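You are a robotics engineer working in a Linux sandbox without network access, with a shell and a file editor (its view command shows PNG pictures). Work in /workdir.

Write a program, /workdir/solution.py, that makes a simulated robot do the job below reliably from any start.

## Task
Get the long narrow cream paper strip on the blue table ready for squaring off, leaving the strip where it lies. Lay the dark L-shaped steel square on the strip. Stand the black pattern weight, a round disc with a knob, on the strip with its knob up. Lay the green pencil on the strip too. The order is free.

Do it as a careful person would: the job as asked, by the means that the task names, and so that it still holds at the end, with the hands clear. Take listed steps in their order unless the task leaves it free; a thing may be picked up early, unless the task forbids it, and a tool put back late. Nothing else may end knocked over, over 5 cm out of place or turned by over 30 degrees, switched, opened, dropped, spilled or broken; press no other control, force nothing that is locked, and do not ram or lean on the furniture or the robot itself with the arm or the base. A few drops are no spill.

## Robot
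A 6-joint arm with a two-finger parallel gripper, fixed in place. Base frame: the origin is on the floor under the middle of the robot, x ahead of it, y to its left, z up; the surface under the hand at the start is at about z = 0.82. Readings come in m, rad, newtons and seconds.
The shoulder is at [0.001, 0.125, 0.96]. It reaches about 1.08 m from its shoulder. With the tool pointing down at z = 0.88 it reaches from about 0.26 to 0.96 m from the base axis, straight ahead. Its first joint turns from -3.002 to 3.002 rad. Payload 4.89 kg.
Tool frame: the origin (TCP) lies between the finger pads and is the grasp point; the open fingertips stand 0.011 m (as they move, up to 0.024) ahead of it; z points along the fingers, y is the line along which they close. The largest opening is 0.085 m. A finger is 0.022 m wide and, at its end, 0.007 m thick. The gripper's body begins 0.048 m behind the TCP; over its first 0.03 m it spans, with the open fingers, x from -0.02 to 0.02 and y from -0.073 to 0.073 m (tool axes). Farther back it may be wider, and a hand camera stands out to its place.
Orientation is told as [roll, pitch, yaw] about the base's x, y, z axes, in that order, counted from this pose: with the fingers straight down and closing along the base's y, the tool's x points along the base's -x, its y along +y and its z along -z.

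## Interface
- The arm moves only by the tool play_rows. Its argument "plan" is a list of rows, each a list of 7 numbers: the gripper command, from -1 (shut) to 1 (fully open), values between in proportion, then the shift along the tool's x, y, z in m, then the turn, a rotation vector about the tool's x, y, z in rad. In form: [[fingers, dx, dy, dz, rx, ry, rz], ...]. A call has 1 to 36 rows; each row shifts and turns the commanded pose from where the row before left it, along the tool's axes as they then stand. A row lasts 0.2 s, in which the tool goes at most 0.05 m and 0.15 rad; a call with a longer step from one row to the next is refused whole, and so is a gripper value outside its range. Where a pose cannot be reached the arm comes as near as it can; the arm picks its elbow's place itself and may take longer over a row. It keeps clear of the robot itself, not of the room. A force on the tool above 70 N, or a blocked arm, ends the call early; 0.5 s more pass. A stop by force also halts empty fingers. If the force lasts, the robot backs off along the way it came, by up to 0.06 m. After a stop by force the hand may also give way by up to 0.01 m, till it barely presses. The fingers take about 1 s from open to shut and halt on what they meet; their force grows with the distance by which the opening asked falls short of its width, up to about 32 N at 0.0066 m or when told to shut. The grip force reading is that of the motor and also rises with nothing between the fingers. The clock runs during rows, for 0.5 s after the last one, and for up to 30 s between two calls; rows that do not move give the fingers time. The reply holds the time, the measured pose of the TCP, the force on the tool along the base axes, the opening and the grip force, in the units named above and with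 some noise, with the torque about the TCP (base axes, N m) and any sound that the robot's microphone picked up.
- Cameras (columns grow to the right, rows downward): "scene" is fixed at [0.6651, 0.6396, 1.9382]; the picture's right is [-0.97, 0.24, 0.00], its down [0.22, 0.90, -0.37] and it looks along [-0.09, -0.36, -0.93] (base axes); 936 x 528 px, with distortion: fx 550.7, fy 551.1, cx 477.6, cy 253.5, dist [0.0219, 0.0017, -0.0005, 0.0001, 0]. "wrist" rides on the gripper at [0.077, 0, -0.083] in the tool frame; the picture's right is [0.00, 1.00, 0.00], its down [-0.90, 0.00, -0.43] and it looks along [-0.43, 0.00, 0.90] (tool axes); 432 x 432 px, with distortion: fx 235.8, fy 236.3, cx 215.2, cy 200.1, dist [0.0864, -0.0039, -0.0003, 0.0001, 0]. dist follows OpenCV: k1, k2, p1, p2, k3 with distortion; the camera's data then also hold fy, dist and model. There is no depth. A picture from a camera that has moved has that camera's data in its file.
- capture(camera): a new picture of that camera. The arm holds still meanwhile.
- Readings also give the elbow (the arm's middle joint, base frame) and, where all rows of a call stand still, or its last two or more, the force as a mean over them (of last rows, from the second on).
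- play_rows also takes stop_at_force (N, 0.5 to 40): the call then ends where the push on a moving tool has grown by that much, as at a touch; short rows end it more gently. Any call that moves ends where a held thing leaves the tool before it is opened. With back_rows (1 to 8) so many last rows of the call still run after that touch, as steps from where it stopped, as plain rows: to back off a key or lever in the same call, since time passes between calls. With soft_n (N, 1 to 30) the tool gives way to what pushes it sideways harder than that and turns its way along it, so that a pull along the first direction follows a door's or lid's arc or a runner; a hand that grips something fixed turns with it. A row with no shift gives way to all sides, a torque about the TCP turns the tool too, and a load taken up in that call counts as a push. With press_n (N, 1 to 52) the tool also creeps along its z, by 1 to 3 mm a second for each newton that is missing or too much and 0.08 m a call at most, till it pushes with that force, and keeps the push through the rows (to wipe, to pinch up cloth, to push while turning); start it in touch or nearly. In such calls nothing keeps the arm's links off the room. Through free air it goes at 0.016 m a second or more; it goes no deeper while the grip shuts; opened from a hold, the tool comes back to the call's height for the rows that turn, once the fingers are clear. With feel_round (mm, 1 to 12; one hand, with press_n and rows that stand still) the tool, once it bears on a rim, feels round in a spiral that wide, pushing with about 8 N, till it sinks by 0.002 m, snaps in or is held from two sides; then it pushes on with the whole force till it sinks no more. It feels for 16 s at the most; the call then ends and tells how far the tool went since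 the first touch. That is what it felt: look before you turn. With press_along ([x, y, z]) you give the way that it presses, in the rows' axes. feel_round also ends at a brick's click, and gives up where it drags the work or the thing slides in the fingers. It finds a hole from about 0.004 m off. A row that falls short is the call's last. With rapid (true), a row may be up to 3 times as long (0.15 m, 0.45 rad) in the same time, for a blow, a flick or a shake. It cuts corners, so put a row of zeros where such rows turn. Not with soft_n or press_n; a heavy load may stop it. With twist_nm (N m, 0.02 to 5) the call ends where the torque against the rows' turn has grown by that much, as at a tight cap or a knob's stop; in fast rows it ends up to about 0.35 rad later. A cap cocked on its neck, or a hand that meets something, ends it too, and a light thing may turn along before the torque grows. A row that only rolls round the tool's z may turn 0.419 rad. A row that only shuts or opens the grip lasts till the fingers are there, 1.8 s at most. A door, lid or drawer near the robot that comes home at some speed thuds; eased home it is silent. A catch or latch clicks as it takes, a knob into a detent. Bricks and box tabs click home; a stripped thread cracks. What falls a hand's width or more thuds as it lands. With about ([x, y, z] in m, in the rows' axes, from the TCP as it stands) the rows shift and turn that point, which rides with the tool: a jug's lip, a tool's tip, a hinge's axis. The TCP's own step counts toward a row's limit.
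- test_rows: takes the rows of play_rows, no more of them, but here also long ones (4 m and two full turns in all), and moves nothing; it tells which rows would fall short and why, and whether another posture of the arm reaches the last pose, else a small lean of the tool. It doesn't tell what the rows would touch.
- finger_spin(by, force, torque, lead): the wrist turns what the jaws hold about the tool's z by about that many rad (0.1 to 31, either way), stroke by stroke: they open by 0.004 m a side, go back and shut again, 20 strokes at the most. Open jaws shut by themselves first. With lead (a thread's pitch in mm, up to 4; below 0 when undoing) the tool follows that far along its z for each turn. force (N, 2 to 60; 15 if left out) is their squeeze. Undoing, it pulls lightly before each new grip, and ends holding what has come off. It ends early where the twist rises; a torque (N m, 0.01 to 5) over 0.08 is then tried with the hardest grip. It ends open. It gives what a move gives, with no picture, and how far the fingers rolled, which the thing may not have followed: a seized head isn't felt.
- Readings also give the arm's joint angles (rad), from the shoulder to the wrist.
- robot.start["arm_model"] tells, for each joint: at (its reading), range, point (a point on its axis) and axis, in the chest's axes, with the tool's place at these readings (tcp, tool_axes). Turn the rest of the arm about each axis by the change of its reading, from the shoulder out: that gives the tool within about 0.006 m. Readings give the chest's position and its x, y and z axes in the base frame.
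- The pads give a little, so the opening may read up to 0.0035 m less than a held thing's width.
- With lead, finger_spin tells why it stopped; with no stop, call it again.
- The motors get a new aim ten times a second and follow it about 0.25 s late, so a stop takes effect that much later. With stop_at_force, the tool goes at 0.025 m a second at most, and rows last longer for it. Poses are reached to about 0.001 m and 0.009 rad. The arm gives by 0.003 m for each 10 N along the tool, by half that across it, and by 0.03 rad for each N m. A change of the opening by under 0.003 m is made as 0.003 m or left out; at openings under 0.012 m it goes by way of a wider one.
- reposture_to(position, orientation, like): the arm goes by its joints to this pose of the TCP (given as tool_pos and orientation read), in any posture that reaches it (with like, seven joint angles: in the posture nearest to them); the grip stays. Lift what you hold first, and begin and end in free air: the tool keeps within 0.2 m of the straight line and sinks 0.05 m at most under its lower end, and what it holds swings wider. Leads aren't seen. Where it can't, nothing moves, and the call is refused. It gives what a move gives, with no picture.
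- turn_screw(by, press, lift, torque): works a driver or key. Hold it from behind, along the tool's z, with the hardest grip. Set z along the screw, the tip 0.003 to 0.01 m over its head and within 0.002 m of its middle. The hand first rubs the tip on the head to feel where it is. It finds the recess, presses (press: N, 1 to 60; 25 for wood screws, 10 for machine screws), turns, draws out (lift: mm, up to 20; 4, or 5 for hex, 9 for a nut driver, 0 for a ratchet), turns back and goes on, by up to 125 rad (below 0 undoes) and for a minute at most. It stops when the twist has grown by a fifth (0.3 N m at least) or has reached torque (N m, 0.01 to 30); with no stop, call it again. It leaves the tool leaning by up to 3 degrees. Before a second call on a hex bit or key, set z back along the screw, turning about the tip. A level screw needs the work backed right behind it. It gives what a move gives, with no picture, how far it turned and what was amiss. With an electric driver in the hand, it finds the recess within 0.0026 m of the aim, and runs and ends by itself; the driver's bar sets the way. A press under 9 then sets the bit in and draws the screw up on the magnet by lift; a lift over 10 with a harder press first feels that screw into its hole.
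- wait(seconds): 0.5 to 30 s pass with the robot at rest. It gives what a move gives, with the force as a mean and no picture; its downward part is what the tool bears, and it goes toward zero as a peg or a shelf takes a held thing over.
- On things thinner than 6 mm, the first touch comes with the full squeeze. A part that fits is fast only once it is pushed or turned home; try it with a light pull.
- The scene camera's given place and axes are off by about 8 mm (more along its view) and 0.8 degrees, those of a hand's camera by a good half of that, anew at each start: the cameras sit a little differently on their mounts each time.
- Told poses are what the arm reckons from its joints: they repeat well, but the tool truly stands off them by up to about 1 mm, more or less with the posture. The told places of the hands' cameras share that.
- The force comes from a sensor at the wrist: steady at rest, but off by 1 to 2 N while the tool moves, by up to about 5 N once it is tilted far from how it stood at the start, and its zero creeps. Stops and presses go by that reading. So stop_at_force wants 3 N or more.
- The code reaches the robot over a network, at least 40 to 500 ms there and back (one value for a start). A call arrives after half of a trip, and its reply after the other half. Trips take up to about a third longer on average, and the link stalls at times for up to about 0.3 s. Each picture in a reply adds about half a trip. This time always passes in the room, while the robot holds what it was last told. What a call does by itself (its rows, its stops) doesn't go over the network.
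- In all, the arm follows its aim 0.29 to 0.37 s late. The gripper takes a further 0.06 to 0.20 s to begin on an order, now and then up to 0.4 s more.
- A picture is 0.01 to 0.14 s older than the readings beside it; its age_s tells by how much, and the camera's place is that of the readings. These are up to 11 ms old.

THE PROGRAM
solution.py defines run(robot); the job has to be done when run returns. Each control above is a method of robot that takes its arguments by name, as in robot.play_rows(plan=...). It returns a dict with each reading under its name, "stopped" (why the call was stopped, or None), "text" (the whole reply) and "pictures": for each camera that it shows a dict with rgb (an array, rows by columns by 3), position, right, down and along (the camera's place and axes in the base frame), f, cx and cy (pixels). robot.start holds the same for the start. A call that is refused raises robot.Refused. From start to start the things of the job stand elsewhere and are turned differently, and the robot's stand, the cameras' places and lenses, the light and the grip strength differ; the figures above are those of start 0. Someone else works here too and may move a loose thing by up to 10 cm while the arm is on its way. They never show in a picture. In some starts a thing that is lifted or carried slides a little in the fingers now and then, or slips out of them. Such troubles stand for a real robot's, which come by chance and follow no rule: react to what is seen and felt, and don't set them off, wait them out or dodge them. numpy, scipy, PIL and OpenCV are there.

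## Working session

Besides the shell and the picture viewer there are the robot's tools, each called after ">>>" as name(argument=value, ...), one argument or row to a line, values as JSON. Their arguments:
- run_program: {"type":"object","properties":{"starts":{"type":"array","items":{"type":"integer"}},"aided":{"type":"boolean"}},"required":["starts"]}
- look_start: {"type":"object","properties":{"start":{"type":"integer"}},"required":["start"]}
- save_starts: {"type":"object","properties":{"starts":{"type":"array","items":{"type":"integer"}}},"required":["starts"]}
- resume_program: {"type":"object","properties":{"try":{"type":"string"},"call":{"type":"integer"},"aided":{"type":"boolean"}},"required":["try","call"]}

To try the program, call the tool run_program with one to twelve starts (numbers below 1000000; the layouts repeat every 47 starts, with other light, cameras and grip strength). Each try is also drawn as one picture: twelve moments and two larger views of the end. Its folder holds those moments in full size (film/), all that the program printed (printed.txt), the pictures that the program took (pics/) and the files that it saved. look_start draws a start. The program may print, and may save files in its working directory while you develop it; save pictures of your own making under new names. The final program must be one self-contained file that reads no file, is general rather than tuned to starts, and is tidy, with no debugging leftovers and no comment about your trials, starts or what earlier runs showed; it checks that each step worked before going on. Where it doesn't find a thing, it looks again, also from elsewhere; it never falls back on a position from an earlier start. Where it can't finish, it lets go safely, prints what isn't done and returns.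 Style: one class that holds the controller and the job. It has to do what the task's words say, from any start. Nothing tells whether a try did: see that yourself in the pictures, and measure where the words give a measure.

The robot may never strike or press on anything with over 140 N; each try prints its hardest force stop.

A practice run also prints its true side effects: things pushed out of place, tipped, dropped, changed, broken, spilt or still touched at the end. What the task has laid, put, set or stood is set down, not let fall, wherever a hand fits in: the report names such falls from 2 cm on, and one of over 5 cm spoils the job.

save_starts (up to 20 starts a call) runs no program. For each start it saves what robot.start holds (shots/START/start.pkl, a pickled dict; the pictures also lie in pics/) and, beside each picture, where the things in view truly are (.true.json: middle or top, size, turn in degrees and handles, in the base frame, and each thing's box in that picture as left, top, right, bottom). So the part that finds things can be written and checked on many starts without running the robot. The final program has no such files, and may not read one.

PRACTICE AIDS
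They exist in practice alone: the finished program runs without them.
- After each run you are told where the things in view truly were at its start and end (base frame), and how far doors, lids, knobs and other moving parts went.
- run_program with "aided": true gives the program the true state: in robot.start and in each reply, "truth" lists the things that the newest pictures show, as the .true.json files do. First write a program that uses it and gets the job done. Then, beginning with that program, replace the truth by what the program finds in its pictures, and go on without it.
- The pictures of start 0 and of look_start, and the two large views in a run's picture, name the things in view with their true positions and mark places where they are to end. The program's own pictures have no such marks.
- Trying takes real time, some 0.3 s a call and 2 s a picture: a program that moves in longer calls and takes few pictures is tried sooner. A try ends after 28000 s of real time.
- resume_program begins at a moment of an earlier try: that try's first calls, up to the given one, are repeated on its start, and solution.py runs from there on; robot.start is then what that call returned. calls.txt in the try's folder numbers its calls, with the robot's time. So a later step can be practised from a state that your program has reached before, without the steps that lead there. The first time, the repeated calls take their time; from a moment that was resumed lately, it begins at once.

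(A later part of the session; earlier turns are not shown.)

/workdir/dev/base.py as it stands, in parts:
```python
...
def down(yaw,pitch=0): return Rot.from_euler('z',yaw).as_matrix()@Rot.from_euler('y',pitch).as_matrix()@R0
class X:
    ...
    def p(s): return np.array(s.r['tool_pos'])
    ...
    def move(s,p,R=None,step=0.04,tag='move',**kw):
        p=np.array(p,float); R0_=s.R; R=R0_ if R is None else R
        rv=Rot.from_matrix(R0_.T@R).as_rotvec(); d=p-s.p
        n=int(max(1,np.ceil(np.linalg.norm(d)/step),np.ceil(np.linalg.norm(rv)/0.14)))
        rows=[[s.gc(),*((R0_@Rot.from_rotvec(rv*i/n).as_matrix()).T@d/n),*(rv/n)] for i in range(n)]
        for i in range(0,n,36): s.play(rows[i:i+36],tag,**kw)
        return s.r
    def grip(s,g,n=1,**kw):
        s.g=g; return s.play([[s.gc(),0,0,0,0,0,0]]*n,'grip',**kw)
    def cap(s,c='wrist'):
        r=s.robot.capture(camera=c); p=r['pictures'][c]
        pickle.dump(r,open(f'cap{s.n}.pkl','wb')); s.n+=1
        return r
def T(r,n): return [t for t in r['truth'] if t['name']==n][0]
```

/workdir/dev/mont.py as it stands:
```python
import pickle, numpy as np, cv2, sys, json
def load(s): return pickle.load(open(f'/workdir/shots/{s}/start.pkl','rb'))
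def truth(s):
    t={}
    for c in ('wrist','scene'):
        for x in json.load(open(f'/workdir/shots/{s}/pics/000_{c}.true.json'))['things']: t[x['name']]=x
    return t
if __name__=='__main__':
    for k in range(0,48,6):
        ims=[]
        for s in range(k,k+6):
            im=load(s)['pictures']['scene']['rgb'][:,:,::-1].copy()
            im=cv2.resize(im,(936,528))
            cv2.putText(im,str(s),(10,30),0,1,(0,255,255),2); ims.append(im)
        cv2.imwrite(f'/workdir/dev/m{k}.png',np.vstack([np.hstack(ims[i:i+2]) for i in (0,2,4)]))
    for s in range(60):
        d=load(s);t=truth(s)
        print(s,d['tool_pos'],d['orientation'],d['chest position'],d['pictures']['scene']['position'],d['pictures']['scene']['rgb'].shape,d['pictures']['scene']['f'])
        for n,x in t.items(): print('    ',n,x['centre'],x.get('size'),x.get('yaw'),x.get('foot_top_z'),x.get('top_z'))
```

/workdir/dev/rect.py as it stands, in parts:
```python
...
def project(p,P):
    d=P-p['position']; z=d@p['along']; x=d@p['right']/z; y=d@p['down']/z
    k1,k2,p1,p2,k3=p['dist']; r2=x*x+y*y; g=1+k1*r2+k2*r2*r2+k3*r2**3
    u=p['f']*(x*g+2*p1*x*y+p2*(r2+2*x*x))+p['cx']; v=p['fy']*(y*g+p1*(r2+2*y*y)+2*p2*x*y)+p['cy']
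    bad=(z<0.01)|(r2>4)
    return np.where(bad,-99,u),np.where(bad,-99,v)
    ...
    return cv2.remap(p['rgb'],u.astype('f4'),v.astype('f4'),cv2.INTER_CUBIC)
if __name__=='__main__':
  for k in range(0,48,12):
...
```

>>> run_program(
  starts=[0],
  aided=true,
)

```text
start 0: the program ran to its end; ended at 70 s after 60 calls; force stops 0; side effects: none; picture: runs/004_start0/film.png
truly, at the start (base frame, m): steel square middle [0.901, -0.117, 0.821], turned -124.0 degrees; long paper strip middle [0.387, 0.436, 0.821], its own corners [[0.013, 0.711, 0.836], [0.691, 0.074, 0.82], [0.766, 0.15, 0.82], [0.109, 0.755, 0.821]], 100% lying open; black pattern weight middle [0.779, 0.398, 0.847], turned -58.0 degrees; green pencil middle [0.426, 0.68, 0.824], turned -15.0 degrees; pattern sheet middle [0.39, 0.34, 0.82], its own corners [[0.212, 0.485, 0.82], [0.406, 0.112, 0.816], [0.561, 0.191, 0.82], [0.381, 0.571, 0.82]], 100% lying open
truly, at the end (base frame, m): steel square middle [0.931, -0.097, 0.821], turned -129.0 degrees; long paper strip middle [0.387, 0.436, 0.821], its own corners [[0.013, 0.711, 0.836], [0.691, 0.074, 0.82], [0.766, 0.15, 0.82], [0.109, 0.755, 0.821]], 100% lying open; black pattern weight middle [0.779, 0.398, 0.847], turned -58.0 degrees; green pencil middle [0.426, 0.68, 0.824], turned -15.0 degrees; red pattern weight middle [1.167, -0.106, 0.847], turned -45.0 degrees
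.0 p [0.6199, 0.45, 1.0006] o [0.002, -0.002, 0.4] F [0.1, 0.0, -0.2] T [0.01, 0.01, 0.01] gap 0.05 0.1 stop None []
move t 54.4 p [0.8536, -0.034, 0.9998] o [0.002, 0.001, 0.978] F [0.1, 0.3, -0.1] T [-0.07, 0.0, 0.01] gap 0.0504 0.0 stop None []
move t 55.8 p [0.8542, -0.0338, 0.8999] o [0.0, 0.003, 0.975] F [0.1, -0.2, 0.3] T [0.05, 0.01, 0.01] gap 0.0504 0.0 stop None []
move t 56.9 p [0.8537, -0.0338, 0.85] o [0.0, 0.003, 0.975] F [0.0, -0.1, -0.1] T [0.02, -0.01, 0.01] gap 0.0504 0.0 stop None []
touch t 59.0 p [0.8541, -0.0338, 0.8425] o [-0.002, 0.003, 0.975] F [0.4, -0.3, 0.9] T [0.05, 0.09, 0.02] gap 0.05 0.0 stop stopped in row 7: the force on the tool changed by as much as was asked; the commanded pose now lies on the row's line, as far along as the tool got []
grip t 61.0 p [0.8542, -0.0339, 0.8454] o [-0.007, 0.0, 0.976] F [0.1, 0.2, 6.3] T [-0.01, 0.1, 0.01] gap 0.0 22.2 stop None []
move t 62.3 p [0.854, -0.034, 0.8556] o [-0.005, 0.002, 0.976] F [0.1, -0.1, 0.2] T [0.0, 0.01, -0.01] gap 0.0 25.8 stop stopped in row 4: the held thing left the tool; the commanded pose is now the measured one []
time_s: 63.3
tool_pos: [0.8542, -0.034, 0.8554]
orientation: [-0.005, 0.002, 0.976]
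wrist_force: [0.3, 0.2, -0.5]
mean force: [0.19, -0.02, -0.24]
wrist_torque: [-0.03, 0.03, 0.0]
finger_gap: 0.0
grip_force: 25.9
joint angles: [-0.211, 0.846, 0.0, 1.101, 1.951, 1.574, -1.187]
elbow: [0.373, -0.0601, 1.242]
chest position: [0.0002, 0.0001, 0.96]
chest axes: [[1.0, 0.0, 0.0], [0.0, 1.0, 0.0], [0.0, 0.0, 1.0]]
{'name': 'steel square', 'centre': [0.931, -0.097, 0.821], 'size': [0.305, 0.203, 0.002], 'yaw': -129.0, 'tilt': 0, 'foot_top_z': [0.82, 0.822]}
move t 65.0 p [0.8034, 0.016, 0.8555] o [-0.007, 0.002, 0.976] F [-0.3, -0.3, -0.4] T [0.05, -0.02, 0.02] gap 0.0 25.9 stop None []
{'name': 'steel square', 'centre': [0.931, -0.097, 0.821], 'size': [0.305, 0.203, 0.002], 'yaw': -129.0, 'tilt': 0, 'foot_top_z': [0.82, 0.822]}
touch t 67.3 p [0.8037, 0.0159, 0.8439] o [-0.005, 0.002, 0.976] F [-0.1, -0.2, 0.6] T [0.03, 0.02, 0.02] gap 0.0 25.8 stop stopped in row 8: the force on the tool changed by as much as was asked; the commanded pose now lies on the row's line, as far along as the tool got []
grip t 69.2 p [0.8038, 0.0158, 0.8441] o [-0.005, 0.002, 0.976] F [-0.1, 0.1, -0.3] T [-0.01, -0.02, 0.02] gap 0.05 0.1 stop None []
move t 70.4 p [0.8037, 0.0159, 0.9442] o [-0.005, 0.002, 0.976] F [-0.5, -0.1, 0.1] T [0.02, -0.07, 0.0] gap 0.05 0.1 stop None []
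```

```bash
cd /workdir/runs/004_start0; ls . pics film; cut -c1-260 printed.txt | head -90
```

```text
.:
calls.txt
cap0.pkl
cap1.pkl
cap2.pkl
cap3.pkl
cap4.pkl
cap5.pkl
cap6.pkl
cap7.pkl
cap8.pkl
film
film.png
pics
printed.txt
solution.py

film:
00_0s.png
01_6s.png
02_18s.png
03_24s.png
04_29s.png
05_35s.png
06_46s.png
07_51s.png
08_57s.png
09_62s.png
10_69s.png
11_70s.png

pics:
000_scene.json
000_scene.png
000_wrist.json
000_wrist.png
002_wrist.json
002_wrist.png
004_wrist.json
004_wrist.png
053_wrist.json
053_wrist.png
055_wrist.json
055_wrist.png
058_wrist.json
058_wrist.png
061_wrist.json
061_wrist.png
065_wrist.json
065_wrist.png
066_scene.json
066_scene.png
068_wrist.json
068_wrist.png
<class 'list'> dict_keys(['stopped', 'text', 'time_s', 'tool_pos', 'orientation', 'wrist_force', 'wrist_torque', 'finger_gap', 'grip_force', 'joint angles', 'elbow', 'chest position', 'chest axes', 'truth', 'pictures', 'arm_model'])
move t 3.1 p [0.7788, 0.3976, 0.98] o [0.002, 0.0, 0.402] F [-0.1, 0.3, 0.2] T [-0.05, -0.03, 0.01] gap 0.0851 0.1 stop None []
time_s: 3.1
tool_pos: [0.7788, 0.3976, 0.98]
orientation: [0.002, 0.0, 0.402]
wrist_force: [-0.1, 0.3, 0.2]
wrist_torque: [-0.05, -0.03, 0.01]
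finger_gap: 0.0851
grip_force: 0.1
joint angles: [0.34, 0.848, 0.0, 0.77, 1.62, 1.569, -0.061]
elbow: [0.3578, 0.1132, 1.241]
joints allow a turn about the tool's z of: [2.967, -2.967]
chest position: [0.0001, 0.0001, 0.96]
chest axes: [[1.0, 0.0, 0.0001], [0.0, 1.0, 0.0], [-0.0001, 0.0, 1.0]]
dict_keys(['stopped', 'text', 'time_s', 'tool_pos', 'orientation', 'wrist_force', 'wrist_torque', 'finger_gap', 'grip_force', 'joint angles', 'elbow', "joints allow a turn about the tool's z of", 'chest position', 'chest axes', 'truth', 'pictures'])
move t 4.4 p [0.7991, 0.4068, 0.9553] o [-0.002, 0.176, 0.4] F [-0.2, -0.1, 0.5] T [0.02, -0.03, 0.01] gap 0.0851 0.0 stop None []
move t 6.4 p [0.6194, 0.4503, 0.9005] o [0.0, -0.004, 0.398] F [0.1, -0.3, 0.1] T [0.05, 0.01, 0.0] gap 0.0851 0.1 stop None []
grip t 7.3 p [0.6199, 0.4503, 0.9006] o [0.002, -0.002, 0.4] F [-0.2, -0.4, 0.1] T [0.06, -0.05, 0.01] gap 0.0851 0.1 stop None []
move t 8.3 p [0.6197, 0.4492, 0.8507] o [0.002, 0.0, 0.4] F [-0.1, 0.0, -0.1] T [0.0, -0.04, 0.03] gap 0.0851 0.1 stop None []
touch 0.085 t 11.5 p [0.6197, 0.4492, 0.8308] o [0.0, 0.0, 0.4] F [0.4, -0.3, 0.5] T [0.02, 0.07, 0.01] gap 0.0851 0.2 stop stopped in row 13: the force on the tool changed by as much as was asked; the commanded pose now lies on the row's line, as far along as
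time_s: 11.5
tool_pos: [0.6197, 0.4492, 0.8308]
orientation: [0.0, 0.0, 0.4]
wrist_force: [0.4, -0.3, 0.5]
wrist_torque: [0.02, 0.07, 0.01]
finger_gap: 0.0851
grip_force: 0.2
joint angles: [0.489, 0.703, 0.0, 1.438, 2.142, 1.571, 0.089]
elbow: [0.2989, 0.1349, 1.2839]
joints allow a turn about the tool's z of: [2.967, -3.142]
chest position: [0.0002, 0.0001, 0.96]
chest axes: [[1.0, 0.0, 0.0], [0.0, 1.0, 0.0], [0.0, 0.0, 1.0]]
stopped in row 13: the force on the tool changed by as much as was asked; the commanded pose now lies on the row's line, as far along as the tool got
   wait [0.6198, 0.4492, 0.8309] [0.1, 0.2, -0.1]
move t 13.4 p [0.6201, 0.4505, 0.8602] o [0.002, -0.001, 0.4] F [0.1, 0.0, -0.1] T [-0.01, 0.0, 0.01] gap 0.0851 0.2 stop None []
grip t 14.7 p [0.6201, 0.4505, 0.8603] o [0.002, -0.001, 0.4] F [0.0, 0.1, -0.2] T [-0.01, -0.02, 0.0] gap 0.0605 0.0 stop None []
move t 15.5 p [0.6197, 0.4492, 0.8498] o [0.002, -0.001, 0.4] F [0.2, 0.1, 0.2] T [0.0, 0.02, 0.02] gap 0.0605 0.1 stop None []
touch 0.06 t 17.7 p [0.6196, 0.4492, 0.8387] o [0.0, -0.001, 0.4] F [0.4, -0.5, 1.0] T [0.05, 0.02, 0.02] gap 0.0605 0.2 stop stopped in row 8: the force on the tool changed by as much as was asked; the commanded pose now lies on the row's line, as far along a
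   wait [0.6196, 0.4492, 0.8388] [0.0, -0.4, 0.3]
move t 19.6 p [0.62, 0.4506, 0.8596] o [0.002, -0.001, 0.4] F [0.9, 0.1, 0.0] T [-0.01, 0.11, 0.02] gap 0.0605 0.1 stop None []
grip t 20.9 p [0.62, 0.4506, 0.8597] o [0.002, -0.001, 0.4] F [0.7, 0.3, -0.3] T [-0.05, 0.08, 0.02] gap 0.0451 0.1 stop None []
move t 21.8 p [0.6199, 0.4505, 0.8504] o [0.002, -0.001, 0.4] F [0.3, 0.2, 0.2] T [-0.02, 0.03, 0.01] gap 0.0451 0.0 stop None []
touch 0.045 t 23.7 p [0.6201, 0.4505, 0.8415] o [0.0, -0.001, 0.4] F [-0.5, 0.7, 0.7] T [-0.09, -0.06, 0.02] gap 0.0451 0.1 stop stopped in row 7: the force on the tool changed by as much as was asked; the commanded pose now lies on the row's line, as far alon
   wait [0.6201, 0.4505, 0.8415] [0.1, -0.3, 0.4]
move t 25.6 p [0.6204, 0.4493, 0.8597] o [0.002, -0.001, 0.4] F [0.0, -0.2, 0.2] T [0.02, 0.01, 0.01] gap 0.0451 0.1 stop None []
grip t 26.7 p [0.6203, 0.4495, 0.86] o [0.002, -0.001, 0.4] F [0.3, 0.3, 0.0] T [-0.05, 0.03, 0.01] gap 0.0353 0.1 stop None []
move t 27.6 p [0.6193, 0.4499, 0.8497] o [0.002, -0.001, 0.4] F [0.5, 0.2, 0.2] T [-0.04, 0.07, 0.02] gap 0.0353 0.0 stop None []
touch 0.035 t 29.2 p [0.6195, 0.4497, 0.843] o [0.0, -0.001, 0.4] F [0.3, -0.2, 0.5] T [0.03, 0.03, 0.02] gap 0.0353 0.1 stop stopped in row 6: the force on the tool changed by as much as was asked; the commanded pose now lies on the row's line, as far along a
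   wait [0.6194, 0.4497, 0.843] [-0.1, 0.0, 0.2]
move t 31.2 p [0.6207, 0.4505, 0.8598] o [0.002, -0.001, 0.4] F [0.1, 0.0, 0.3] T [0.0, 0.0, 0.0] gap 0.0353 0.2 stop None []
grip t 32.4 p [0.6208, 0.4505, 0.8597] o [0.002, -0.001, 0.4] F [-0.3, -0.4, -0.1] T [0.05, -0.05, 0.01] gap 0.0252 0.1 stop None []
move t 33.3 p [0.6195, 0.4496, 0.8504] o [0.002, -0.001, 0.4] F [0.2, -0.3, 0.1] T [0.05, 0.02, 0.03] gap 0.0252 0.0 stop None []
touch 0.025 t 34.9 p [0.6196, 0.4498, 0.8438] o [0.002, -0.001, 0.4] F [0.5, -0.1, 0.7] T [0.02, 0.06, 0.01] gap 0.0252 0.0 stop stopped in row 5: the force on the tool changed by as much as was asked; the commanded pose now lies on the row's line, as far alon
   wait [0.6196, 0.4498, 0.8438] [0.4, -0.4, 0.2]
move t 36.8 p [0.6199, 0.4497, 0.8603] o [0.002, -0.003, 0.4] F [-0.2, -0.4, -0.1] T [0.06, -0.04, 0.01] gap 0.0252 0.0 stop None []
grip t 38.1 p [0.6201, 0.4498, 0.8604] o [0.002, -0.003, 0.4] F [0.2, -0.1, 0.1] T [0.02, 0.02, 0.02] gap 0.015 0.0 stop None []
move t 39.0 p [0.6203, 0.45, 0.8496] o [0.002, -0.002, 0.4] F [0.3, 0.0, -0.4] T [0.0, 0.04, 0.03] gap 0.015 0.2 stop None []
touch 0.015 t 40.5 p [0.6203, 0.4501, 0.8441] o [0.002, -0.002, 0.4] F [-0.1, 0.1, 0.5] T [-0.01, -0.04, 0.02] gap 0.015 0.0 stop stopped in row 5: the force on the tool changed by as much as was asked; the commanded pose now lies on the row's line, as far alo
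   wait [0.6203, 0.4501, 0.8441] [0.3, -0.2, 0.1]
move t 42.4 p [0.6201, 0.4501, 0.8604] o [0.002, -0.003, 0.4] F [0.1, -0.3, -0.4] T [0.03, 0.0, 0.0] gap 0.015 0.1 stop None []
grip t 43.5 p [0.6201, 0.4501, 0.8604] o [0.002, -0.003, 0.4] F [0.2, 0.2, -0.6] T [-0.03, 0.02, 0.0] gap 0.0 23.3 stop None []
move t 44.3 p [0.6191, 0.4503, 0.8498] o [0.002, -0.003, 0.4] F [0.2, 0.3, 0.1] T [-0.05, 0.02, 0.01] gap 0.0 23.8 stop None []
touch 0 t 45.9 p [0.6192, 0.4501, 0.8438] o [0.002, -0.003, 0.4] F [0.3, -0.1, 0.7] T [0.01, 0.03, 0.02] gap 0.0 23.7 stop stopped in row 5: the force on the tool changed by as much as was asked; the commanded pose now lies on the row's line, as far along as t
   wait [0.6192, 0.4501, 0.8438] [0.4, -0.1, 0.2]
move t 47.8 p [0.6203, 0.4499, 0.8598] o [0.002, -0.003, 0.4] F [-0.7, 0.0, -0.2] T [0.0, -0.1, 0.0] gap 0.0 23.9 stop None []
grip t 49.5 p [0.6203, 0.4499, 0.8598] o [0.002, -0.003, 0.4] F [0.0, 0.2, -0.1] T [-0.03, 0.0, 0.0] gap 0.05 0.0 stop None []
move t 51.0 p [0.6199, 0.45, 1.0006] o [0.002, -0.002, 0.4] F [0.1, 0.0, -0.2] T [0.01, 0.01, 0.01] gap 0.05 0.1 stop None []
move t 54.4 p [0.8536, -0.034, 0.9998] o [0.002, 0.001, 0.978] F [0.1, 0.3, -0.1] T [-0.07, 0.0, 0.01] gap 0.0504 0.0 stop None []
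move t 55.8 p [0.8542, -0.0338, 0.8999] o [0.0, 0.003, 0.975] F [0.1, -0.2, 0.3] T [0.05, 0.01, 0.01] gap 0.0504 0.0 stop None []
move t 56.9 p [0.8537, -0.0338, 0.85] o [0.0, 0.003, 0.975] F [0.0, -0.1, -0.1] T [0.02, -0.01, 0.01] gap 0.0504 0.0 stop None []
touch t 59.0 p [0.8541, -0.0338, 0.8425] o [-0.002, 0.003, 0.975] F [0.4, -0.3, 0.9] T [0.05, 0.09, 0.02] gap 0.05 0.0 stop stopped in row 7: the force on the tool changed by as much as was asked; the commanded pose now lies on the row's line, as far along as 
grip t 61.0 p [0.8542, -0.0339, 0.8454] o [-0.007, 0.0, 0.976] F [0.1, 0.2, 6.3] T [-0.01, 0.1, 0.01] gap 0.0 22.2 stop None []
move t 62.3 p [0.854, -0.034, 0.8556] o [-0.005, 0.002, 0.976] F [0.1, -0.1, 0.2] T [0.0, 0.01, -0.01] gap 0.0 25.8 stop stopped in row 4: the held thing left the tool; the commanded pose is now the measured one []
time_s: 63.3
tool_pos: [0.8542, -0.034, 0.8554]
orientation: [-0.005, 0.002, 0.976]
wrist_force: [0.3, 0.2, -0.5]
mean force: [0.19, -0.02, -0.24]
wrist_torque: [-0.03, 0.03, 0.0]
finger_gap: 0.0
grip_force: 25.9
joint angles: [-0.211, 0.846, 0.0, 1.101, 1.951, 1.574, -1.187]
elbow: [0.373, -0.0601, 1.242]
chest position: [0.0002, 0.0001, 0.96]
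chest axes: [[1.0, 0.0, 0.0], [0.0, 1.0, 0.0], [0.0, 0.0, 1.0]]
{'name': 'steel square', 'centre': [0.931, -0.097, 0.821], 'size': [0.305, 0.203, 0.002], 'yaw': -129.0, 'tilt': 0, 'foot_top_z': [0.82, 0.822]}
move t 65.0 p [0.8034, 0.016, 0.8555] o [-0.007, 0.002, 0.976] F [-0.3, -0.3, -0.4] T [0.05, -0.02, 0.02] gap 0.0 25.9 stop None []
{'name': 'steel square', 'centre': [0.931, -0.097, 0.821], 'size': [0.305, 0.203, 0.002], 'yaw': -129.0, 'tilt': 0, 'foot_top_z': [0.82, 0.822]}
touch t 67.3 p [0.8037, 0.0159, 0.8439] o [-0.005, 0.002, 0.976] F [-0.1, -0.2, 0.6] T [0.03, 0.02, 0.02] gap 0.0 25.8 stop stopped in row 8: the force on the tool changed by as much as was asked; the commanded pose now lies on the row's line, as far along as 
grip t 69.2 p [0.8038, 0.0158, 0.8441] o [-0.005, 0.002, 0.976] F [-0.1, 0.1, -0.3] T [-0.01, -0.02, 0.02] gap 0.05 0.1 stop None []
```

View /workdir/runs/004_start0/film.png

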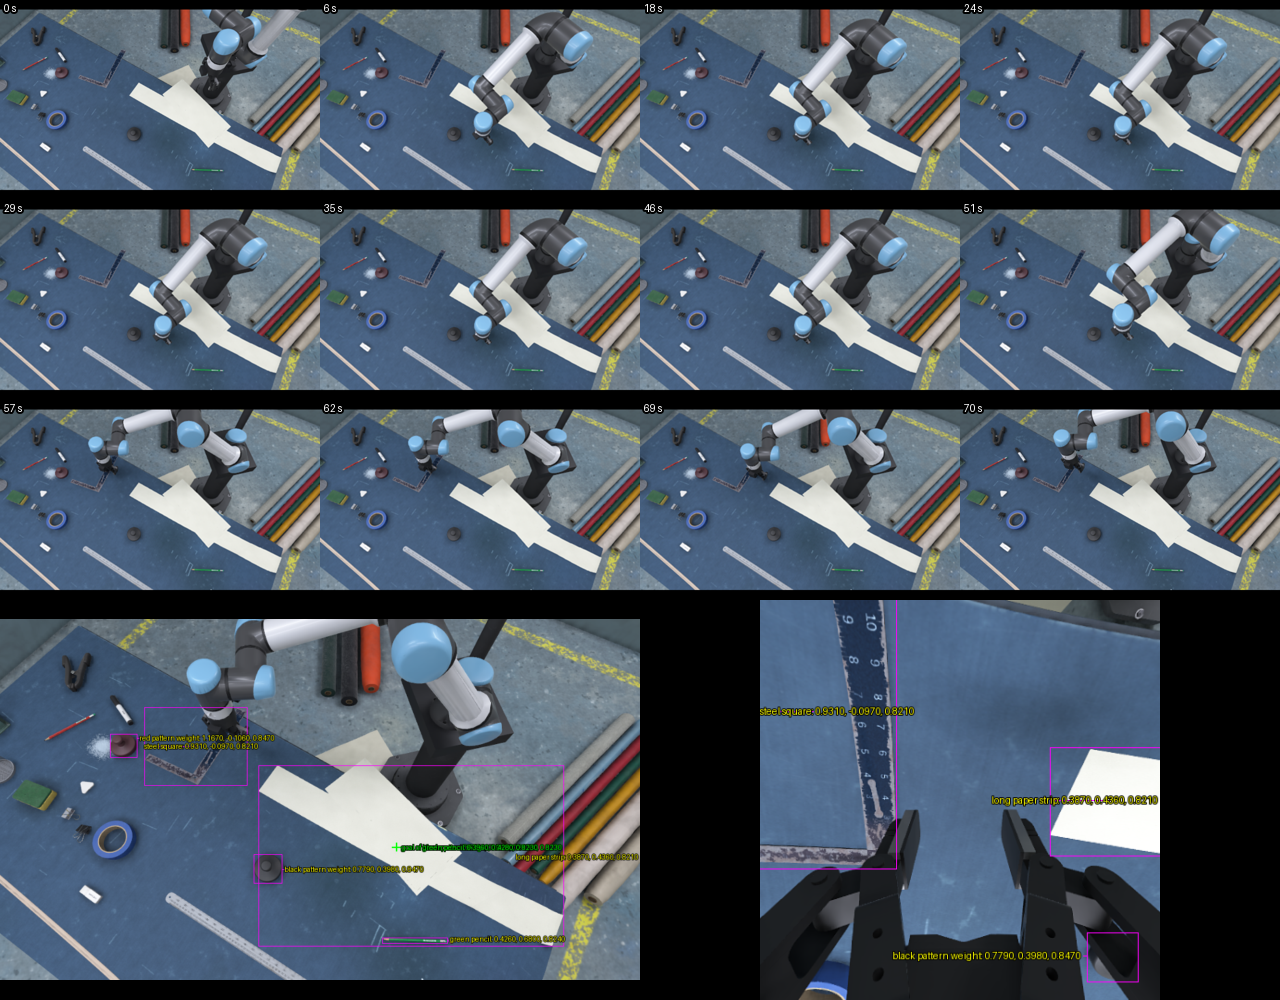

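```bash
cd /workdir/runs/004_start0; cat > /workdir/dev/sheet.py <<'E'
import sys,cv2,numpy as np,glob
def sheet(files,out,cols=4,w=480):
    ims=[]
    for f in files:
        im=cv2.imread(f); k=w/max(im.shape[:2]); im=cv2.resize(im,None,fx=k,fy=k,interpolation=cv2.INTER_CUBIC if k>1 else cv2.INTER_AREA)
        c=np.zeros((w,w,3),'u1'); c[:im.shape[0],:im.shape[1]]=im[:w,:w]
        cv2.putText(c,f.split('/')[-1][:-4],(5,18),0,0.55,(0,255,255),1); ims.append(c)
    while len(ims)%cols: ims.append(np.zeros_like(ims[0]))
    cv2.imwrite(out,np.vstack([np.hstack(ims[i:i+cols]) for i in range(0,len(ims),cols)]))
if __name__=='__main__': sheet(sys.argv[1:],'/workdir/dev/z.png')
E
python3 /workdir/dev/sheet.py pics/00[24]_wrist.png pics/0[56]*_wrist.png; python3 - <<'E'
import pickle
for i in range(9):
    r=pickle.load(open(f'cap{i}.pkl','rb')); print(i,r['time_s'],[(t['centre'],t['yaw']) for t in r['truth'] if t['name']=='steel square'])
E
```

```text
Traceback (most recent call last):
  File "<stdin>", line 3, in <module>
KeyError: 'time_s'
```

View /workdir/dev/z.png

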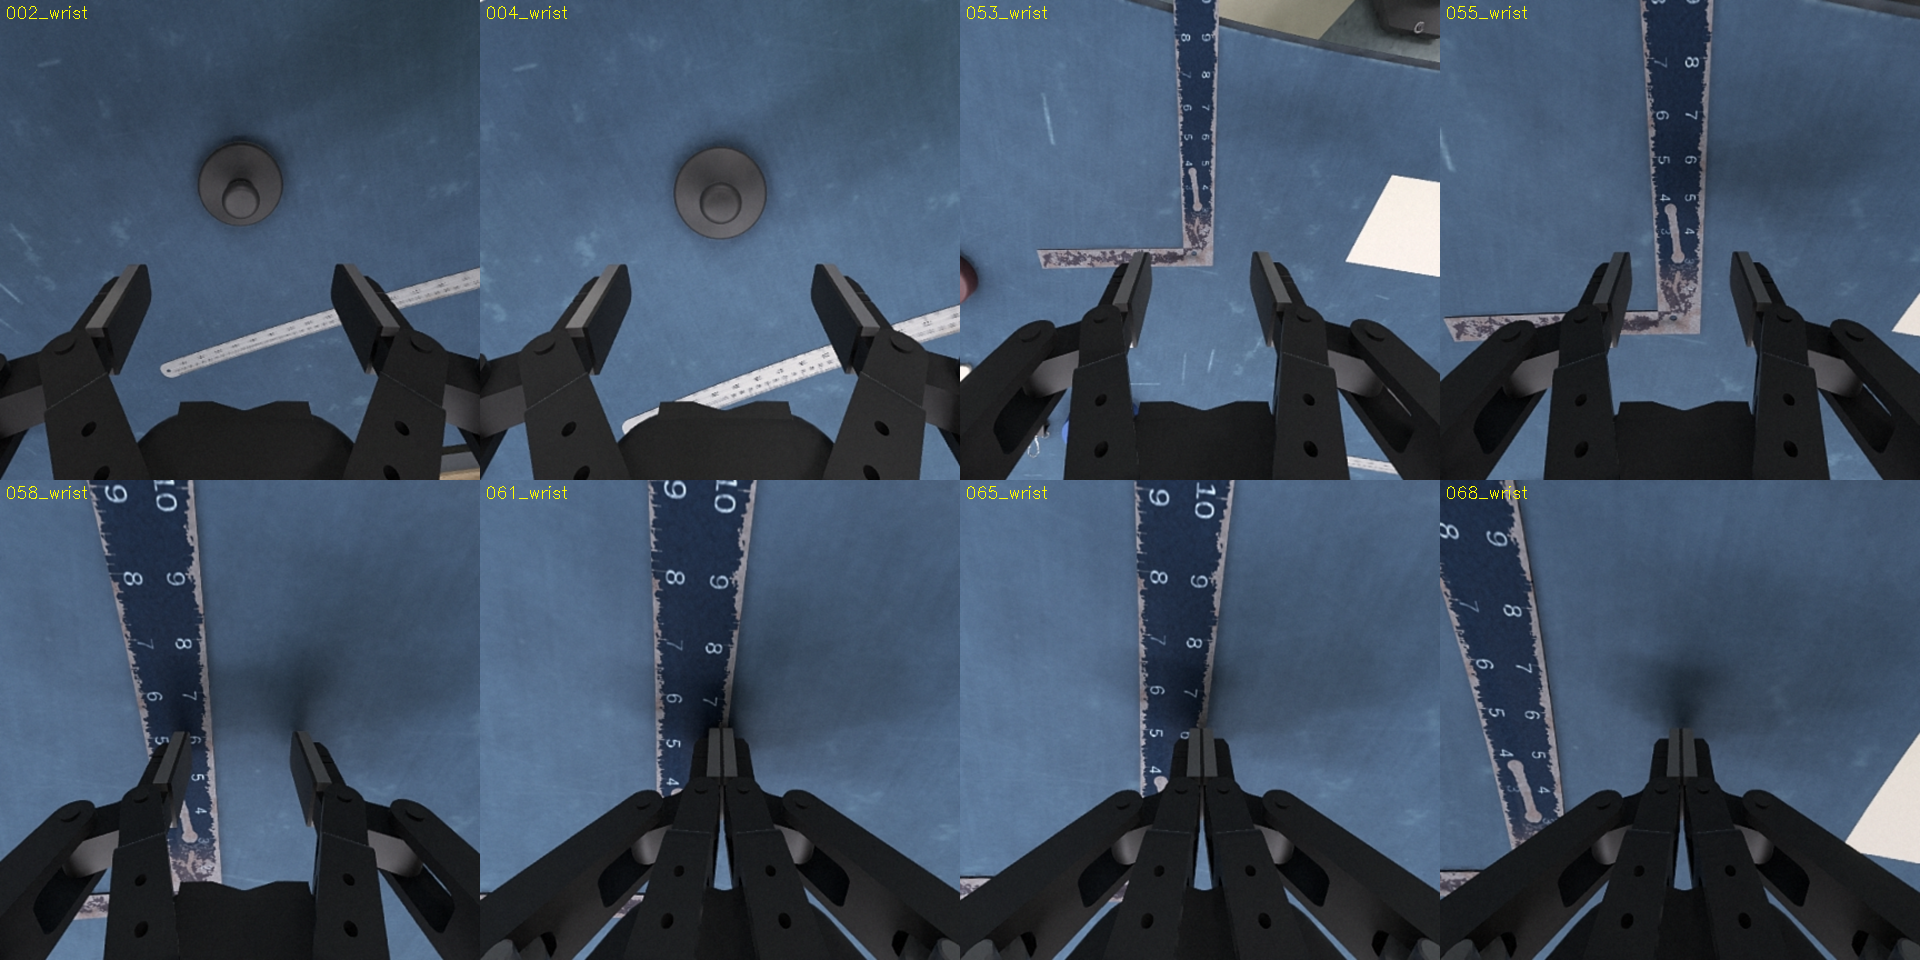

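```bash
cd /workdir; python3 - <<'E'
import pickle
for i in range(9):
    r=pickle.load(open(f'runs/004_start0/cap{i}.pkl','rb')); print(i,list(r.keys()),r['text'],[(t['centre'],t['yaw']) for t in r['truth'] if t['name']=='steel square'])
E
cat dev/base.py > solution.py; cat >> solution.py <<'E'
def frame(r):
    sq=T(r,'steel square')
    a=np.radians(sq['yaw']); u=np.array([np.cos(a),np.sin(a),0]); v=np.array([-u[1],u[0],0])
    return np.array(sq['centre'])-0.1525*u-0.1015*v,u,v,a
def W(x,robot,tag=''):
    r=robot.wait(seconds=1.0); x.r=r; print('   wait',tag,r['tool_pos'],r['orientation'],r['mean force'],r['wrist_torque'],r['finger_gap'],r['grip_force'])
def run(robot):
    x=X(robot)
    corner,u,v,a=frame(robot.start)
    gp=corner+0.11*u+0.016*v
    x.grip(0.05)
    x.move([*gp[:2],1.0],down(a+np.pi)); x.move([*gp[:2],0.85]); r=x.cap()
    for along,dz,pitch in ((0.11,0,0),(0.11,0.001,0),(0.11,0.0015,0),(0.16,0.001,0),(0.22,0.001,0),(0.28,0.001,0),(0.11,0.001,-0.3)):
        print('=== test',along,dz,pitch)
        corner,u,v,a=frame(x.cap('scene'))
        gp=corner+along*u+0.016*v
        x.grip(0.045)
        R=down(a+np.pi,pitch)
        tip=gp.copy(); tip[2]=0.835
        x.move(tip-0.022*R[:,2],R)
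        x.move(x.p-[0,0,0.03],step=0.002,stop_at_force=4,tag='touch'); z0=x.p[2]
        if dz: x.move(x.p+[0,0,dz])
        x.grip(0.0,1); W(x,robot,'closed')
        x.move(x.p+[0,0,0.02],step=0.005); W(x,robot,'lifted'); r=x.cap(); print(T(r,'steel square'))
        x.move(x.p+[-0.03,0.03,0.0],step=0.02); x.move(x.p-[-0.03,0.03,0.0],step=0.02); W(x,robot,'moved'); r=x.cap(); print(T(r,'steel square'))
        x.move(x.p-[0,0,0.03],step=0.002,stop_at_force=4,tag='touch'); W(x,robot,'down')
        x.grip(0.045,2); x.move(x.p+[0,0,0.03])
E
```

```text
0 ['stopped', 'text', 'taken', 'truth', 'pictures'] taken [([0.901, -0.117, 0.821], -124.0)]
1 ['stopped', 'text', 'taken', 'truth', 'pictures'] taken [([0.901, -0.117, 0.821], -124.0)]
2 ['stopped', 'text', 'taken', 'truth', 'pictures'] taken [([0.901, -0.117, 0.821], -124.0)]
3 ['stopped', 'text', 'taken', 'truth', 'pictures'] taken [([0.901, -0.117, 0.821], -124.0)]
4 ['stopped', 'text', 'taken', 'truth', 'pictures'] taken [([0.951, -0.099, 0.821], -123.0)]
5 ['stopped', 'text', 'taken', 'truth', 'pictures'] taken [([0.931, -0.097, 0.821], -129.0)]
6 ['stopped', 'text', 'taken', 'truth', 'pictures'] taken [([0.931, -0.097, 0.821], -129.0)]
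7 ['stopped', 'text', 'taken', 'truth', 'pictures'] taken [([0.931, -0.097, 0.821], -129.0)]
8 ['stopped', 'text', 'taken', 'truth', 'pictures'] taken [([0.931, -0.097, 0.821], -129.0)]
```

>>> run_program(
  starts=[0],
  aided=true,
)

```text
start 0: the program ran to its end; ended at 161 s after 129 calls; force stops 0; side effects: none; picture: runs/005_start0/film.png
truly, at the start (base frame, m): steel square middle [0.901, -0.117, 0.821], turned -124.0 degrees; long paper strip middle [0.387, 0.436, 0.821], its own corners [[0.013, 0.711, 0.836], [0.691, 0.074, 0.82], [0.766, 0.15, 0.82], [0.109, 0.755, 0.821]], 100% lying open; black pattern weight middle [0.779, 0.398, 0.847], turned -58.0 degrees; green pencil middle [0.426, 0.68, 0.824], turned -15.0 degrees; pattern sheet middle [0.39, 0.34, 0.82], its own corners [[0.212, 0.485, 0.82], [0.406, 0.112, 0.816], [0.561, 0.191, 0.82], [0.381, 0.571, 0.82]], 100% lying open
truly, at the end (base frame, m): steel square middle [0.972, -0.119, 0.821], turned -105.0 degrees; long paper strip middle [0.387, 0.436, 0.821], its own corners [[0.013, 0.711, 0.836], [0.691, 0.074, 0.82], [0.766, 0.15, 0.82], [0.109, 0.755, 0.821]], 100% lying open; black pattern weight middle [0.779, 0.398, 0.847], turned -58.0 degrees; green pencil middle [0.426, 0.68, 0.824], turned -15.0 degrees; red pattern weight middle [1.167, -0.106, 0.847], turned -45.0 degrees; marker pen middle [1.167, -0.247, 0.829], turned -65.0 degrees; white marking chalk middle [1.288, 0.017, 0.823], turned -20.0 degrees; masking tape middle [1.202, 0.212, 0.832], turned -45.0 degrees
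.04, 0.01] gap 0.0448 0.0 stop None []
move t 140.9 p [0.8984, -0.0609, 0.8565] o [0.003, -0.297, 1.291] F [-0.5, -0.8, 0.0] T [0.09, -0.06, 0.01] gap 0.0448 0.1 stop None []
touch t 143.5 p [0.8988, -0.06, 0.8437] o [0.003, -0.297, 1.29] F [-0.5, -0.7, 0.4] T [0.07, -0.04, 0.03] gap 0.0448 0.0 stop stopped in row 10: the force on the tool changed by as much as was asked; the commanded pose now lies on the row's line, as far along as the tool got []
move t 144.3 p [0.8986, -0.06, 0.8451] o [0.003, -0.297, 1.29] F [0.0, -0.6, 0.2] T [0.05, 0.02, 0.03] gap 0.0448 0.0 stop None []
grip t 145.6 p [0.8987, -0.0601, 0.8456] o [0.002, -0.297, 1.291] F [0.5, -0.7, 0.8] T [0.05, 0.01, 0.02] gap 0.0353 31.5 stop None []
   wait closed [0.8985, -0.06, 0.8456] [0.002, -0.297, 1.291] [-0.18, -0.74, 1.49] [0.08, -0.04, 0.05] 0.0353 31.7
move t 148.6 p [0.8992, -0.0609, 0.8647] o [0.002, -0.297, 1.291] F [-0.5, -0.7, -0.1] T [0.08, -0.04, 0.0] gap 0.0 26.0 stop stopped in row 5: the held thing left the tool; the commanded pose is now the measured one []
   wait lifted [0.8992, -0.0609, 0.8647] [0.003, -0.297, 1.291] [-0.47, -0.53, -0.04] [0.03, -0.02, 0.01] 0.0 25.9
{'name': 'steel square', 'centre': [0.971, -0.119, 0.821], 'size': [0.305, 0.203, 0.002], 'yaw': -105.0, 'tilt': 0, 'foot_top_z': [0.82, 0.822]}
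move t 151.5 p [0.8689, -0.0317, 0.8646] o [0.002, -0.297, 1.291] F [0.1, -0.8, 0.5] T [0.07, 0.04, 0.04] gap 0.0 25.4 stop None []
move t 152.7 p [0.8992, -0.061, 0.8646] o [0.003, -0.297, 1.291] F [-0.3, -0.5, -0.1] T [0.04, -0.02, 0.02] gap 0.0 25.7 stop None []
   wait moved [0.8991, -0.0607, 0.8646] [0.003, -0.297, 1.291] [-0.51, -0.59, -0.12] [0.05, -0.06, 0.02] 0.0 26.3
{'name': 'steel square', 'centre': [0.971, -0.119, 0.821], 'size': [0.305, 0.203, 0.002], 'yaw': -105.0, 'tilt': 0, 'foot_top_z': [0.82, 0.822]}
touch t 157.4 p [0.8988, -0.0606, 0.8477] o [0.003, -0.297, 1.29] F [-0.3, -0.9, 0.0] T [0.12, -0.01, 0.02] gap 0.0 22.2 stop stopped in row 12: the force on the tool changed by as much as was asked; the commanded pose now lies on the row's line, as far along as the tool got []
   wait down [0.8989, -0.0606, 0.8478] [0.003, -0.297, 1.291] [-0.21, -0.83, 0.29] [0.1, -0.01, 0.03] 0.0 21.2
grip t 160.6 p [0.8988, -0.0606, 0.8478] o [0.003, -0.297, 1.291] F [-0.1, -0.9, -0.3] T [0.11, 0.01, 0.04] gap 0.0448 0.1 stop None []
move t 161.4 p [0.8987, -0.0609, 0.8772] o [0.003, -0.297, 1.29] F [-0.1, -0.6, -0.4] T [0.07, 0.0, 0.01] gap 0.0448 0.0 stop None []
```

```bash
cd /workdir/runs/005_start0; grep -v '^move.*None\|^grip.*None' printed.txt | sed 's/stopped in row//; s/: the force on.*//; s/; the commanded.*//; s/.name.: .steel square., //; s/.size.: [^]]*], //' | cut -c1-200; ls pics/*wrist.png
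```

```text
=== test 0.11 0 0
touch t 11.5 p [0.8541, -0.0344, 0.8418] o [-0.003, 0.005, 0.977] F [0.1, -0.1, 0.6] T [0.0, 0.02, 0.03] gap 0.0451 0.6 stop  11
   wait closed [0.8539, -0.0334, 0.8456] [-0.004, 0.002, 0.979] [-1.72, 1.19, 7.21] [0.07, 0.02, 0.04] 0.0 21.6
move t 16.1 p [0.8535, -0.0344, 0.8545] o [-0.002, 0.003, 0.979] F [-0.6, 0.1, -0.2] T [-0.01, -0.1, 0.01] gap 0.0 24.3 stop  4: the held thing left the tool
   wait lifted [0.8537, -0.0345, 0.8545] [-0.002, 0.003, 0.979] [-0.14, 0.11, -0.27] [-0.03, -0.05, 0.0] 0.0 23.7
{'centre': [0.91, -0.122, 0.821], 'yaw': -123.0, 'tilt': 0, 'foot_top_z': [0.82, 0.822]}
   wait moved [0.8536, -0.0348, 0.8541] [-0.002, 0.004, 0.979] [0.09, -0.01, -0.16] [-0.04, 0.0, 0.01] 0.0 23.7
{'centre': [0.91, -0.122, 0.821], 'yaw': -123.0, 'tilt': 0, 'foot_top_z': [0.82, 0.822]}
touch t 24.0 p [0.8538, -0.0349, 0.8457] o [-0.002, 0.004, 0.979] F [-0.2, -0.1, 0.3] T [-0.03, -0.02, 0.02] gap 0.0 21.8 stop  8
   wait down [0.8539, -0.0348, 0.8457] [-0.002, 0.004, 0.979] [-0.11, 0.04, 0.42] [0.04, -0.02, 0.02] 0.0 21.4
=== test 0.11 0.001 0
touch t 32.7 p [0.8616, -0.0399, 0.8417] o [0.0, -0.003, 0.996] F [0.0, 0.0, 1.1] T [-0.02, 0.0, 0.0] gap 0.0448 0.7 stop  11
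   wait closed [0.8616, -0.0398, 0.8454] [0.0, -0.003, 0.996] [-0.6, 0.32, 5.18] [-0.03, 0.11, 0.02] 0.0 22.5
move t 37.9 p [0.8614, -0.0397, 0.8562] o [0.0, -0.003, 0.996] F [0.1, 0.1, -0.2] T [-0.01, 0.01, 0.01] gap 0.0 22.7 stop  4: the held thing left the tool
   wait lifted [0.8614, -0.0397, 0.8559] [0.0, -0.003, 0.996] [0.05, -0.01, -0.37] [0.02, -0.02, 0.01] 0.0 22.2
{'centre': [0.924, -0.124, 0.821], 'yaw': -120.0, 'tilt': 0, 'foot_top_z': [0.82, 0.822]}
   wait moved [0.8615, -0.0393, 0.8566] [0.0, -0.003, 0.996] [0.04, 0.01, -0.39] [-0.01, 0.03, 0.01] 0.0 22.4
{'centre': [0.924, -0.124, 0.821], 'yaw': -120.0, 'tilt': 0, 'foot_top_z': [0.82, 0.822]}
touch t 45.9 p [0.8617, -0.0395, 0.8455] o [0.0, -0.003, 0.996] F [0.3, -0.3, 0.4] T [0.02, 0.04, 0.03] gap 0.0 21.8 stop  8
   wait down [0.8617, -0.0395, 0.8455] [0.0, -0.003, 0.996] [0.1, -0.23, 0.38] [-0.01, -0.02, 0.02] 0.0 22.0
=== test 0.11 0.0015 0
touch t 54.5 p [0.8713, -0.0445, 0.8416] o [0.0, -0.004, 1.041] F [0.2, -0.1, 0.5] T [-0.01, 0.0, 0.02] gap 0.0448 0.0 stop  11
   wait closed [0.8709, -0.0445, 0.8456] [-0.004, -0.003, 1.049] [-1.31, -0.13, 4.5] [-0.01, 0.02, 0.02] 0.0 21.7
move t 59.5 p [0.8708, -0.0447, 0.855] o [-0.002, -0.005, 1.049] F [0.2, -0.1, -0.2] T [0.0, 0.03, 0.01] gap 0.0 25.5 stop  4: the held thing left the tool
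   wait lifted [0.8709, -0.0447, 0.855] [-0.002, -0.005, 1.049] [0.29, 0.01, -0.24] [0.0, 0.02, 0.01] 0.0 25.6
{'centre': [0.941, -0.124, 0.821], 'yaw': -115.0, 'tilt': 0, 'foot_top_z': [0.82, 0.822]}
   wait moved [0.8706, -0.0447, 0.8547] [-0.002, -0.005, 1.049] [-0.03, -0.12, -0.15] [0.05, -0.03, 0.01] 0.0 25.7
{'centre': [0.941, -0.124, 0.821], 'yaw': -115.0, 'tilt': 0, 'foot_top_z': [0.82, 0.822]}
touch t 67.4 p [0.8709, -0.0444, 0.8455] o [-0.002, -0.003, 1.049] F [0.3, -0.4, 0.5] T [0.05, 0.02, 0.02] gap 0.0 22.2 stop  8
   wait down [0.8709, -0.0444, 0.8455] [-0.002, -0.005, 1.049] [-0.1, -0.04, 0.41] [0.01, -0.03, 0.01] 0.0 21.8
=== test 0.16 0.001 0
touch t 76.4 p [0.8612, -0.095, 0.8417] o [-0.002, -0.003, 1.13] F [-0.2, 0.1, 0.7] T [-0.02, -0.03, 0.03] gap 0.0448 0.1 stop  12
   wait closed [0.8611, -0.095, 0.8455] [-0.005, -0.002, 1.138] [-0.95, 0.17, 5.63] [-0.01, 0.03, 0.01] 0.0 22.0
move t 81.4 p [0.861, -0.095, 0.8561] o [-0.003, -0.004, 1.138] F [0.2, 0.1, -0.2] T [-0.02, 0.01, -0.01] gap 0.0 26.2 stop  4: the held thing left the tool
   wait lifted [0.861, -0.095, 0.856] [-0.003, -0.004, 1.138] [0.24, -0.19, -0.38] [0.01, 0.05, -0.02] 0.0 25.5
{'centre': [0.954, -0.122, 0.821], 'yaw': -111.0, 'tilt': 0, 'foot_top_z': [0.82, 0.822]}
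   wait moved [0.8607, -0.0947, 0.8559] [-0.003, -0.004, 1.138] [-0.43, -0.13, -0.09] [-0.02, -0.04, 0.01] 0.0 25.6
{'centre': [0.954, -0.122, 0.821], 'yaw': -111.0, 'tilt': 0, 'foot_top_z': [0.82, 0.822]}
touch t 89.4 p [0.8604, -0.0947, 0.8456] o [-0.003, -0.004, 1.138] F [0.0, -0.1, 0.6] T [0.04, -0.01, 0.02] gap 0.0 21.8 stop  8
   wait down [0.8605, -0.0947, 0.8456] [-0.003, -0.004, 1.138] [0.05, -0.09, 0.44] [0.05, 0.03, 0.01] 0.0 21.7
=== test 0.22 0.001 0
touch t 98.3 p [0.8502, -0.1553, 0.8417] o [-0.003, -0.002, 1.203] F [-1.0, -0.1, 0.3] T [0.05, -0.1, 0.02] gap 0.0448 0.3 stop  11
   wait closed [0.8501, -0.155, 0.8456] [-0.003, -0.002, 1.203] [-1.52, 0.14, 5.35] [0.04, -0.01, 0.02] 0.0 22.1
move t 103.7 p [0.8502, -0.1552, 0.8547] o [-0.005, -0.003, 1.203] F [0.3, -0.2, 0.0] T [0.03, 0.05, 0.01] gap 0.0 26.2 stop  4: the held thing left the tool
   wait lifted [0.8501, -0.1552, 0.8544] [-0.003, -0.003, 1.203] [-0.1, -0.29, -0.29] [0.01, -0.01, 0.01] 0.0 25.6
{'centre': [0.963, -0.121, 0.821], 'yaw': -108.0, 'tilt': 0, 'foot_top_z': [0.82, 0.822]}
   wait moved [0.8498, -0.1552, 0.8547] [-0.003, -0.003, 1.203] [-0.64, -0.13, -0.17] [0.02, -0.11, 0.01] 0.0 25.5
{'centre': [0.963, -0.121, 0.821], 'yaw': -108.0, 'tilt': 0, 'foot_top_z': [0.82, 0.822]}
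touch t 111.6 p [0.8502, -0.1554, 0.8456] o [-0.003, -0.003, 1.203] F [-0.7, 0.1, 0.2] T [0.01, -0.1, 0.03] gap 0.0 21.8 stop  8
   wait down [0.8502, -0.1554, 0.8456] [-0.003, -0.003, 1.203] [-0.67, -0.06, 0.16] [0.04, -0.09, 0.03] 0.0 22.1
=== test 0.28 0.001 0
touch t 120.3 p [0.8463, -0.2167, 0.8416] o [-0.005, -0.002, 1.274] F [-0.4, -0.6, 0.7] T [0.1, -0.06, 0.02] gap 0.0448 0.0 stop  11
   wait closed [0.8458, -0.2166, 0.8456] [0.002, 0.0, 1.274] [-1.18, 0.43, 5.38] [-0.01, -0.05, 0.03] 0.0 22.4
move t 126.1 p [0.8456, -0.2163, 0.8548] o [0.002, 0.0, 1.274] F [-0.3, -0.3, 0.1] T [0.05, -0.05, 0.02] gap 0.0 25.9 stop  4: the held thing left the tool
   wait lifted [0.8456, -0.2163, 0.8548] [0.003, 0.0, 1.274] [-0.27, 0.01, -0.2] [0.06, -0.03, 0.01] 0.0 25.9
{'centre': [0.971, -0.119, 0.821], 'yaw': -106.0, 'tilt': 0, 'foot_top_z': [0.82, 0.822]}
   wait moved [0.8456, -0.2166, 0.8551] [0.003, 0.0, 1.274] [-0.23, 0.05, -0.01] [-0.06, 0.03, 0.01] 0.0 25.5
{'centre': [0.971, -0.119, 0.821], 'yaw': -106.0, 'tilt': 0, 'foot_top_z': [0.82, 0.822]}
touch t 134.1 p [0.8456, -0.2163, 0.8456] o [0.003, 0.0, 1.274] F [0.0, -0.1, 0.9] T [0.0, 0.01, 0.02] gap 0.0 21.9 stop  7
   wait down [0.8457, -0.2163, 0.8456] [0.003, 0.0, 1.274] [-0.18, -0.05, 0.57] [-0.01, -0.08, 0.02] 0.0 21.5
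=== test 0.11 0.001 -0.3
touch t 143.5 p [0.8988, -0.06, 0.8437] o [0.003, -0.297, 1.29] F [-0.5, -0.7, 0.4] T [0.07, -0.04, 0.03] gap 0.0448 0.0 stop  10
   wait closed [0.8985, -0.06, 0.8456] [0.002, -0.297, 1.291] [-0.18, -0.74, 1.49] [0.08, -0.04, 0.05] 0.0353 31.7
move t 148.6 p [0.8992, -0.0609, 0.8647] o [0.002, -0.297, 1.291] F [-0.5, -0.7, -0.1] T [0.08, -0.04, 0.0] gap 0.0 26.0 stop  5: the held thing left the tool
   wait lifted [0.8992, -0.0609, 0.8647] [0.003, -0.297, 1.291] [-0.47, -0.53, -0.04] [0.03, -0.02, 0.01] 0.0 25.9
{'centre': [0.971, -0.119, 0.821], 'yaw': -105.0, 'tilt': 0, 'foot_top_z': [0.82, 0.822]}
   wait moved [0.8991, -0.0607, 0.8646] [0.003, -0.297, 1.291] [-0.51, -0.59, -0.12] [0.05, -0.06, 0.02] 0.0 26.3
{'centre': [0.971, -0.119, 0.821], 'yaw': -105.0, 'tilt': 0, 'foot_top_z': [0.82, 0.822]}
touch t 157.4 p [0.8988, -0.0606, 0.8477] o [0.003, -0.297, 1.29] F [-0.3, -0.9, 0.0] T [0.12, -0.01, 0.02] gap 0.0 22.2 stop  12
   wait down [0.8989, -0.0606, 0.8478] [0.003, -0.297, 1.291] [-0.21, -0.83, 0.29] [0.1, -0.01, 0.03] 0.0 21.2
pics/000_wrist.png
pics/005_wrist.png
pics/015_wrist.png
pics/020_wrist.png
pics/037_wrist.png
pics/041_wrist.png
pics/058_wrist.png
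pics/062_wrist.png
pics/079_wrist.png
pics/083_wrist.png
pics/100_wrist.png
pics/104_wrist.png
pics/120_wrist.png
pics/125_wrist.png
pics/141_wrist.png
pics/146_wrist.png
```

```bash
cd /workdir/dev; python3 - <<'E'
from rect import *
def fr(r):
    sq=[t for t in r['truth'] if t['name']=='steel square'][0]
    a=np.radians(sq['yaw']); u=np.array([np.cos(a),np.sin(a),0]); v=np.array([-u[1],u[0],0])
    return np.array(sq['centre'])-0.1525*u-0.1015*v,u,v
ims=[]
for i in (2,3):
    r=pickle.load(open(f'../runs/004_start0/cap{i}.pkl','rb')); c,u,v=fr(r); c[2]=0.822
    A,B=np.meshgrid(np.arange(-0.03,0.33,0.0004),np.arange(-0.03,0.23,0.0004))
    U,V=project(r['pictures']['wrist'],c+A[...,None]*u+B[...,None]*v)
    im=cv2.remap(r['pictures']['wrist']['rgb'],U.astype('f4'),V.astype('f4'),cv2.INTER_CUBIC)[:,:,::-1].copy()
    for k in range(0,900,25): cv2.line(im,(k,0),(k,8),(0,255,255)); cv2.line(im,(0,k),(8,k),(0,255,255))
    ims.append(im)
cv2.imwrite('z2.png',np.hstack(ims))
E
cd ../runs/005_start0;  python3 /workdir/dev/sheet.py pics/0{05,15,37,58}_wrist.png
```

```text
(no output)
```

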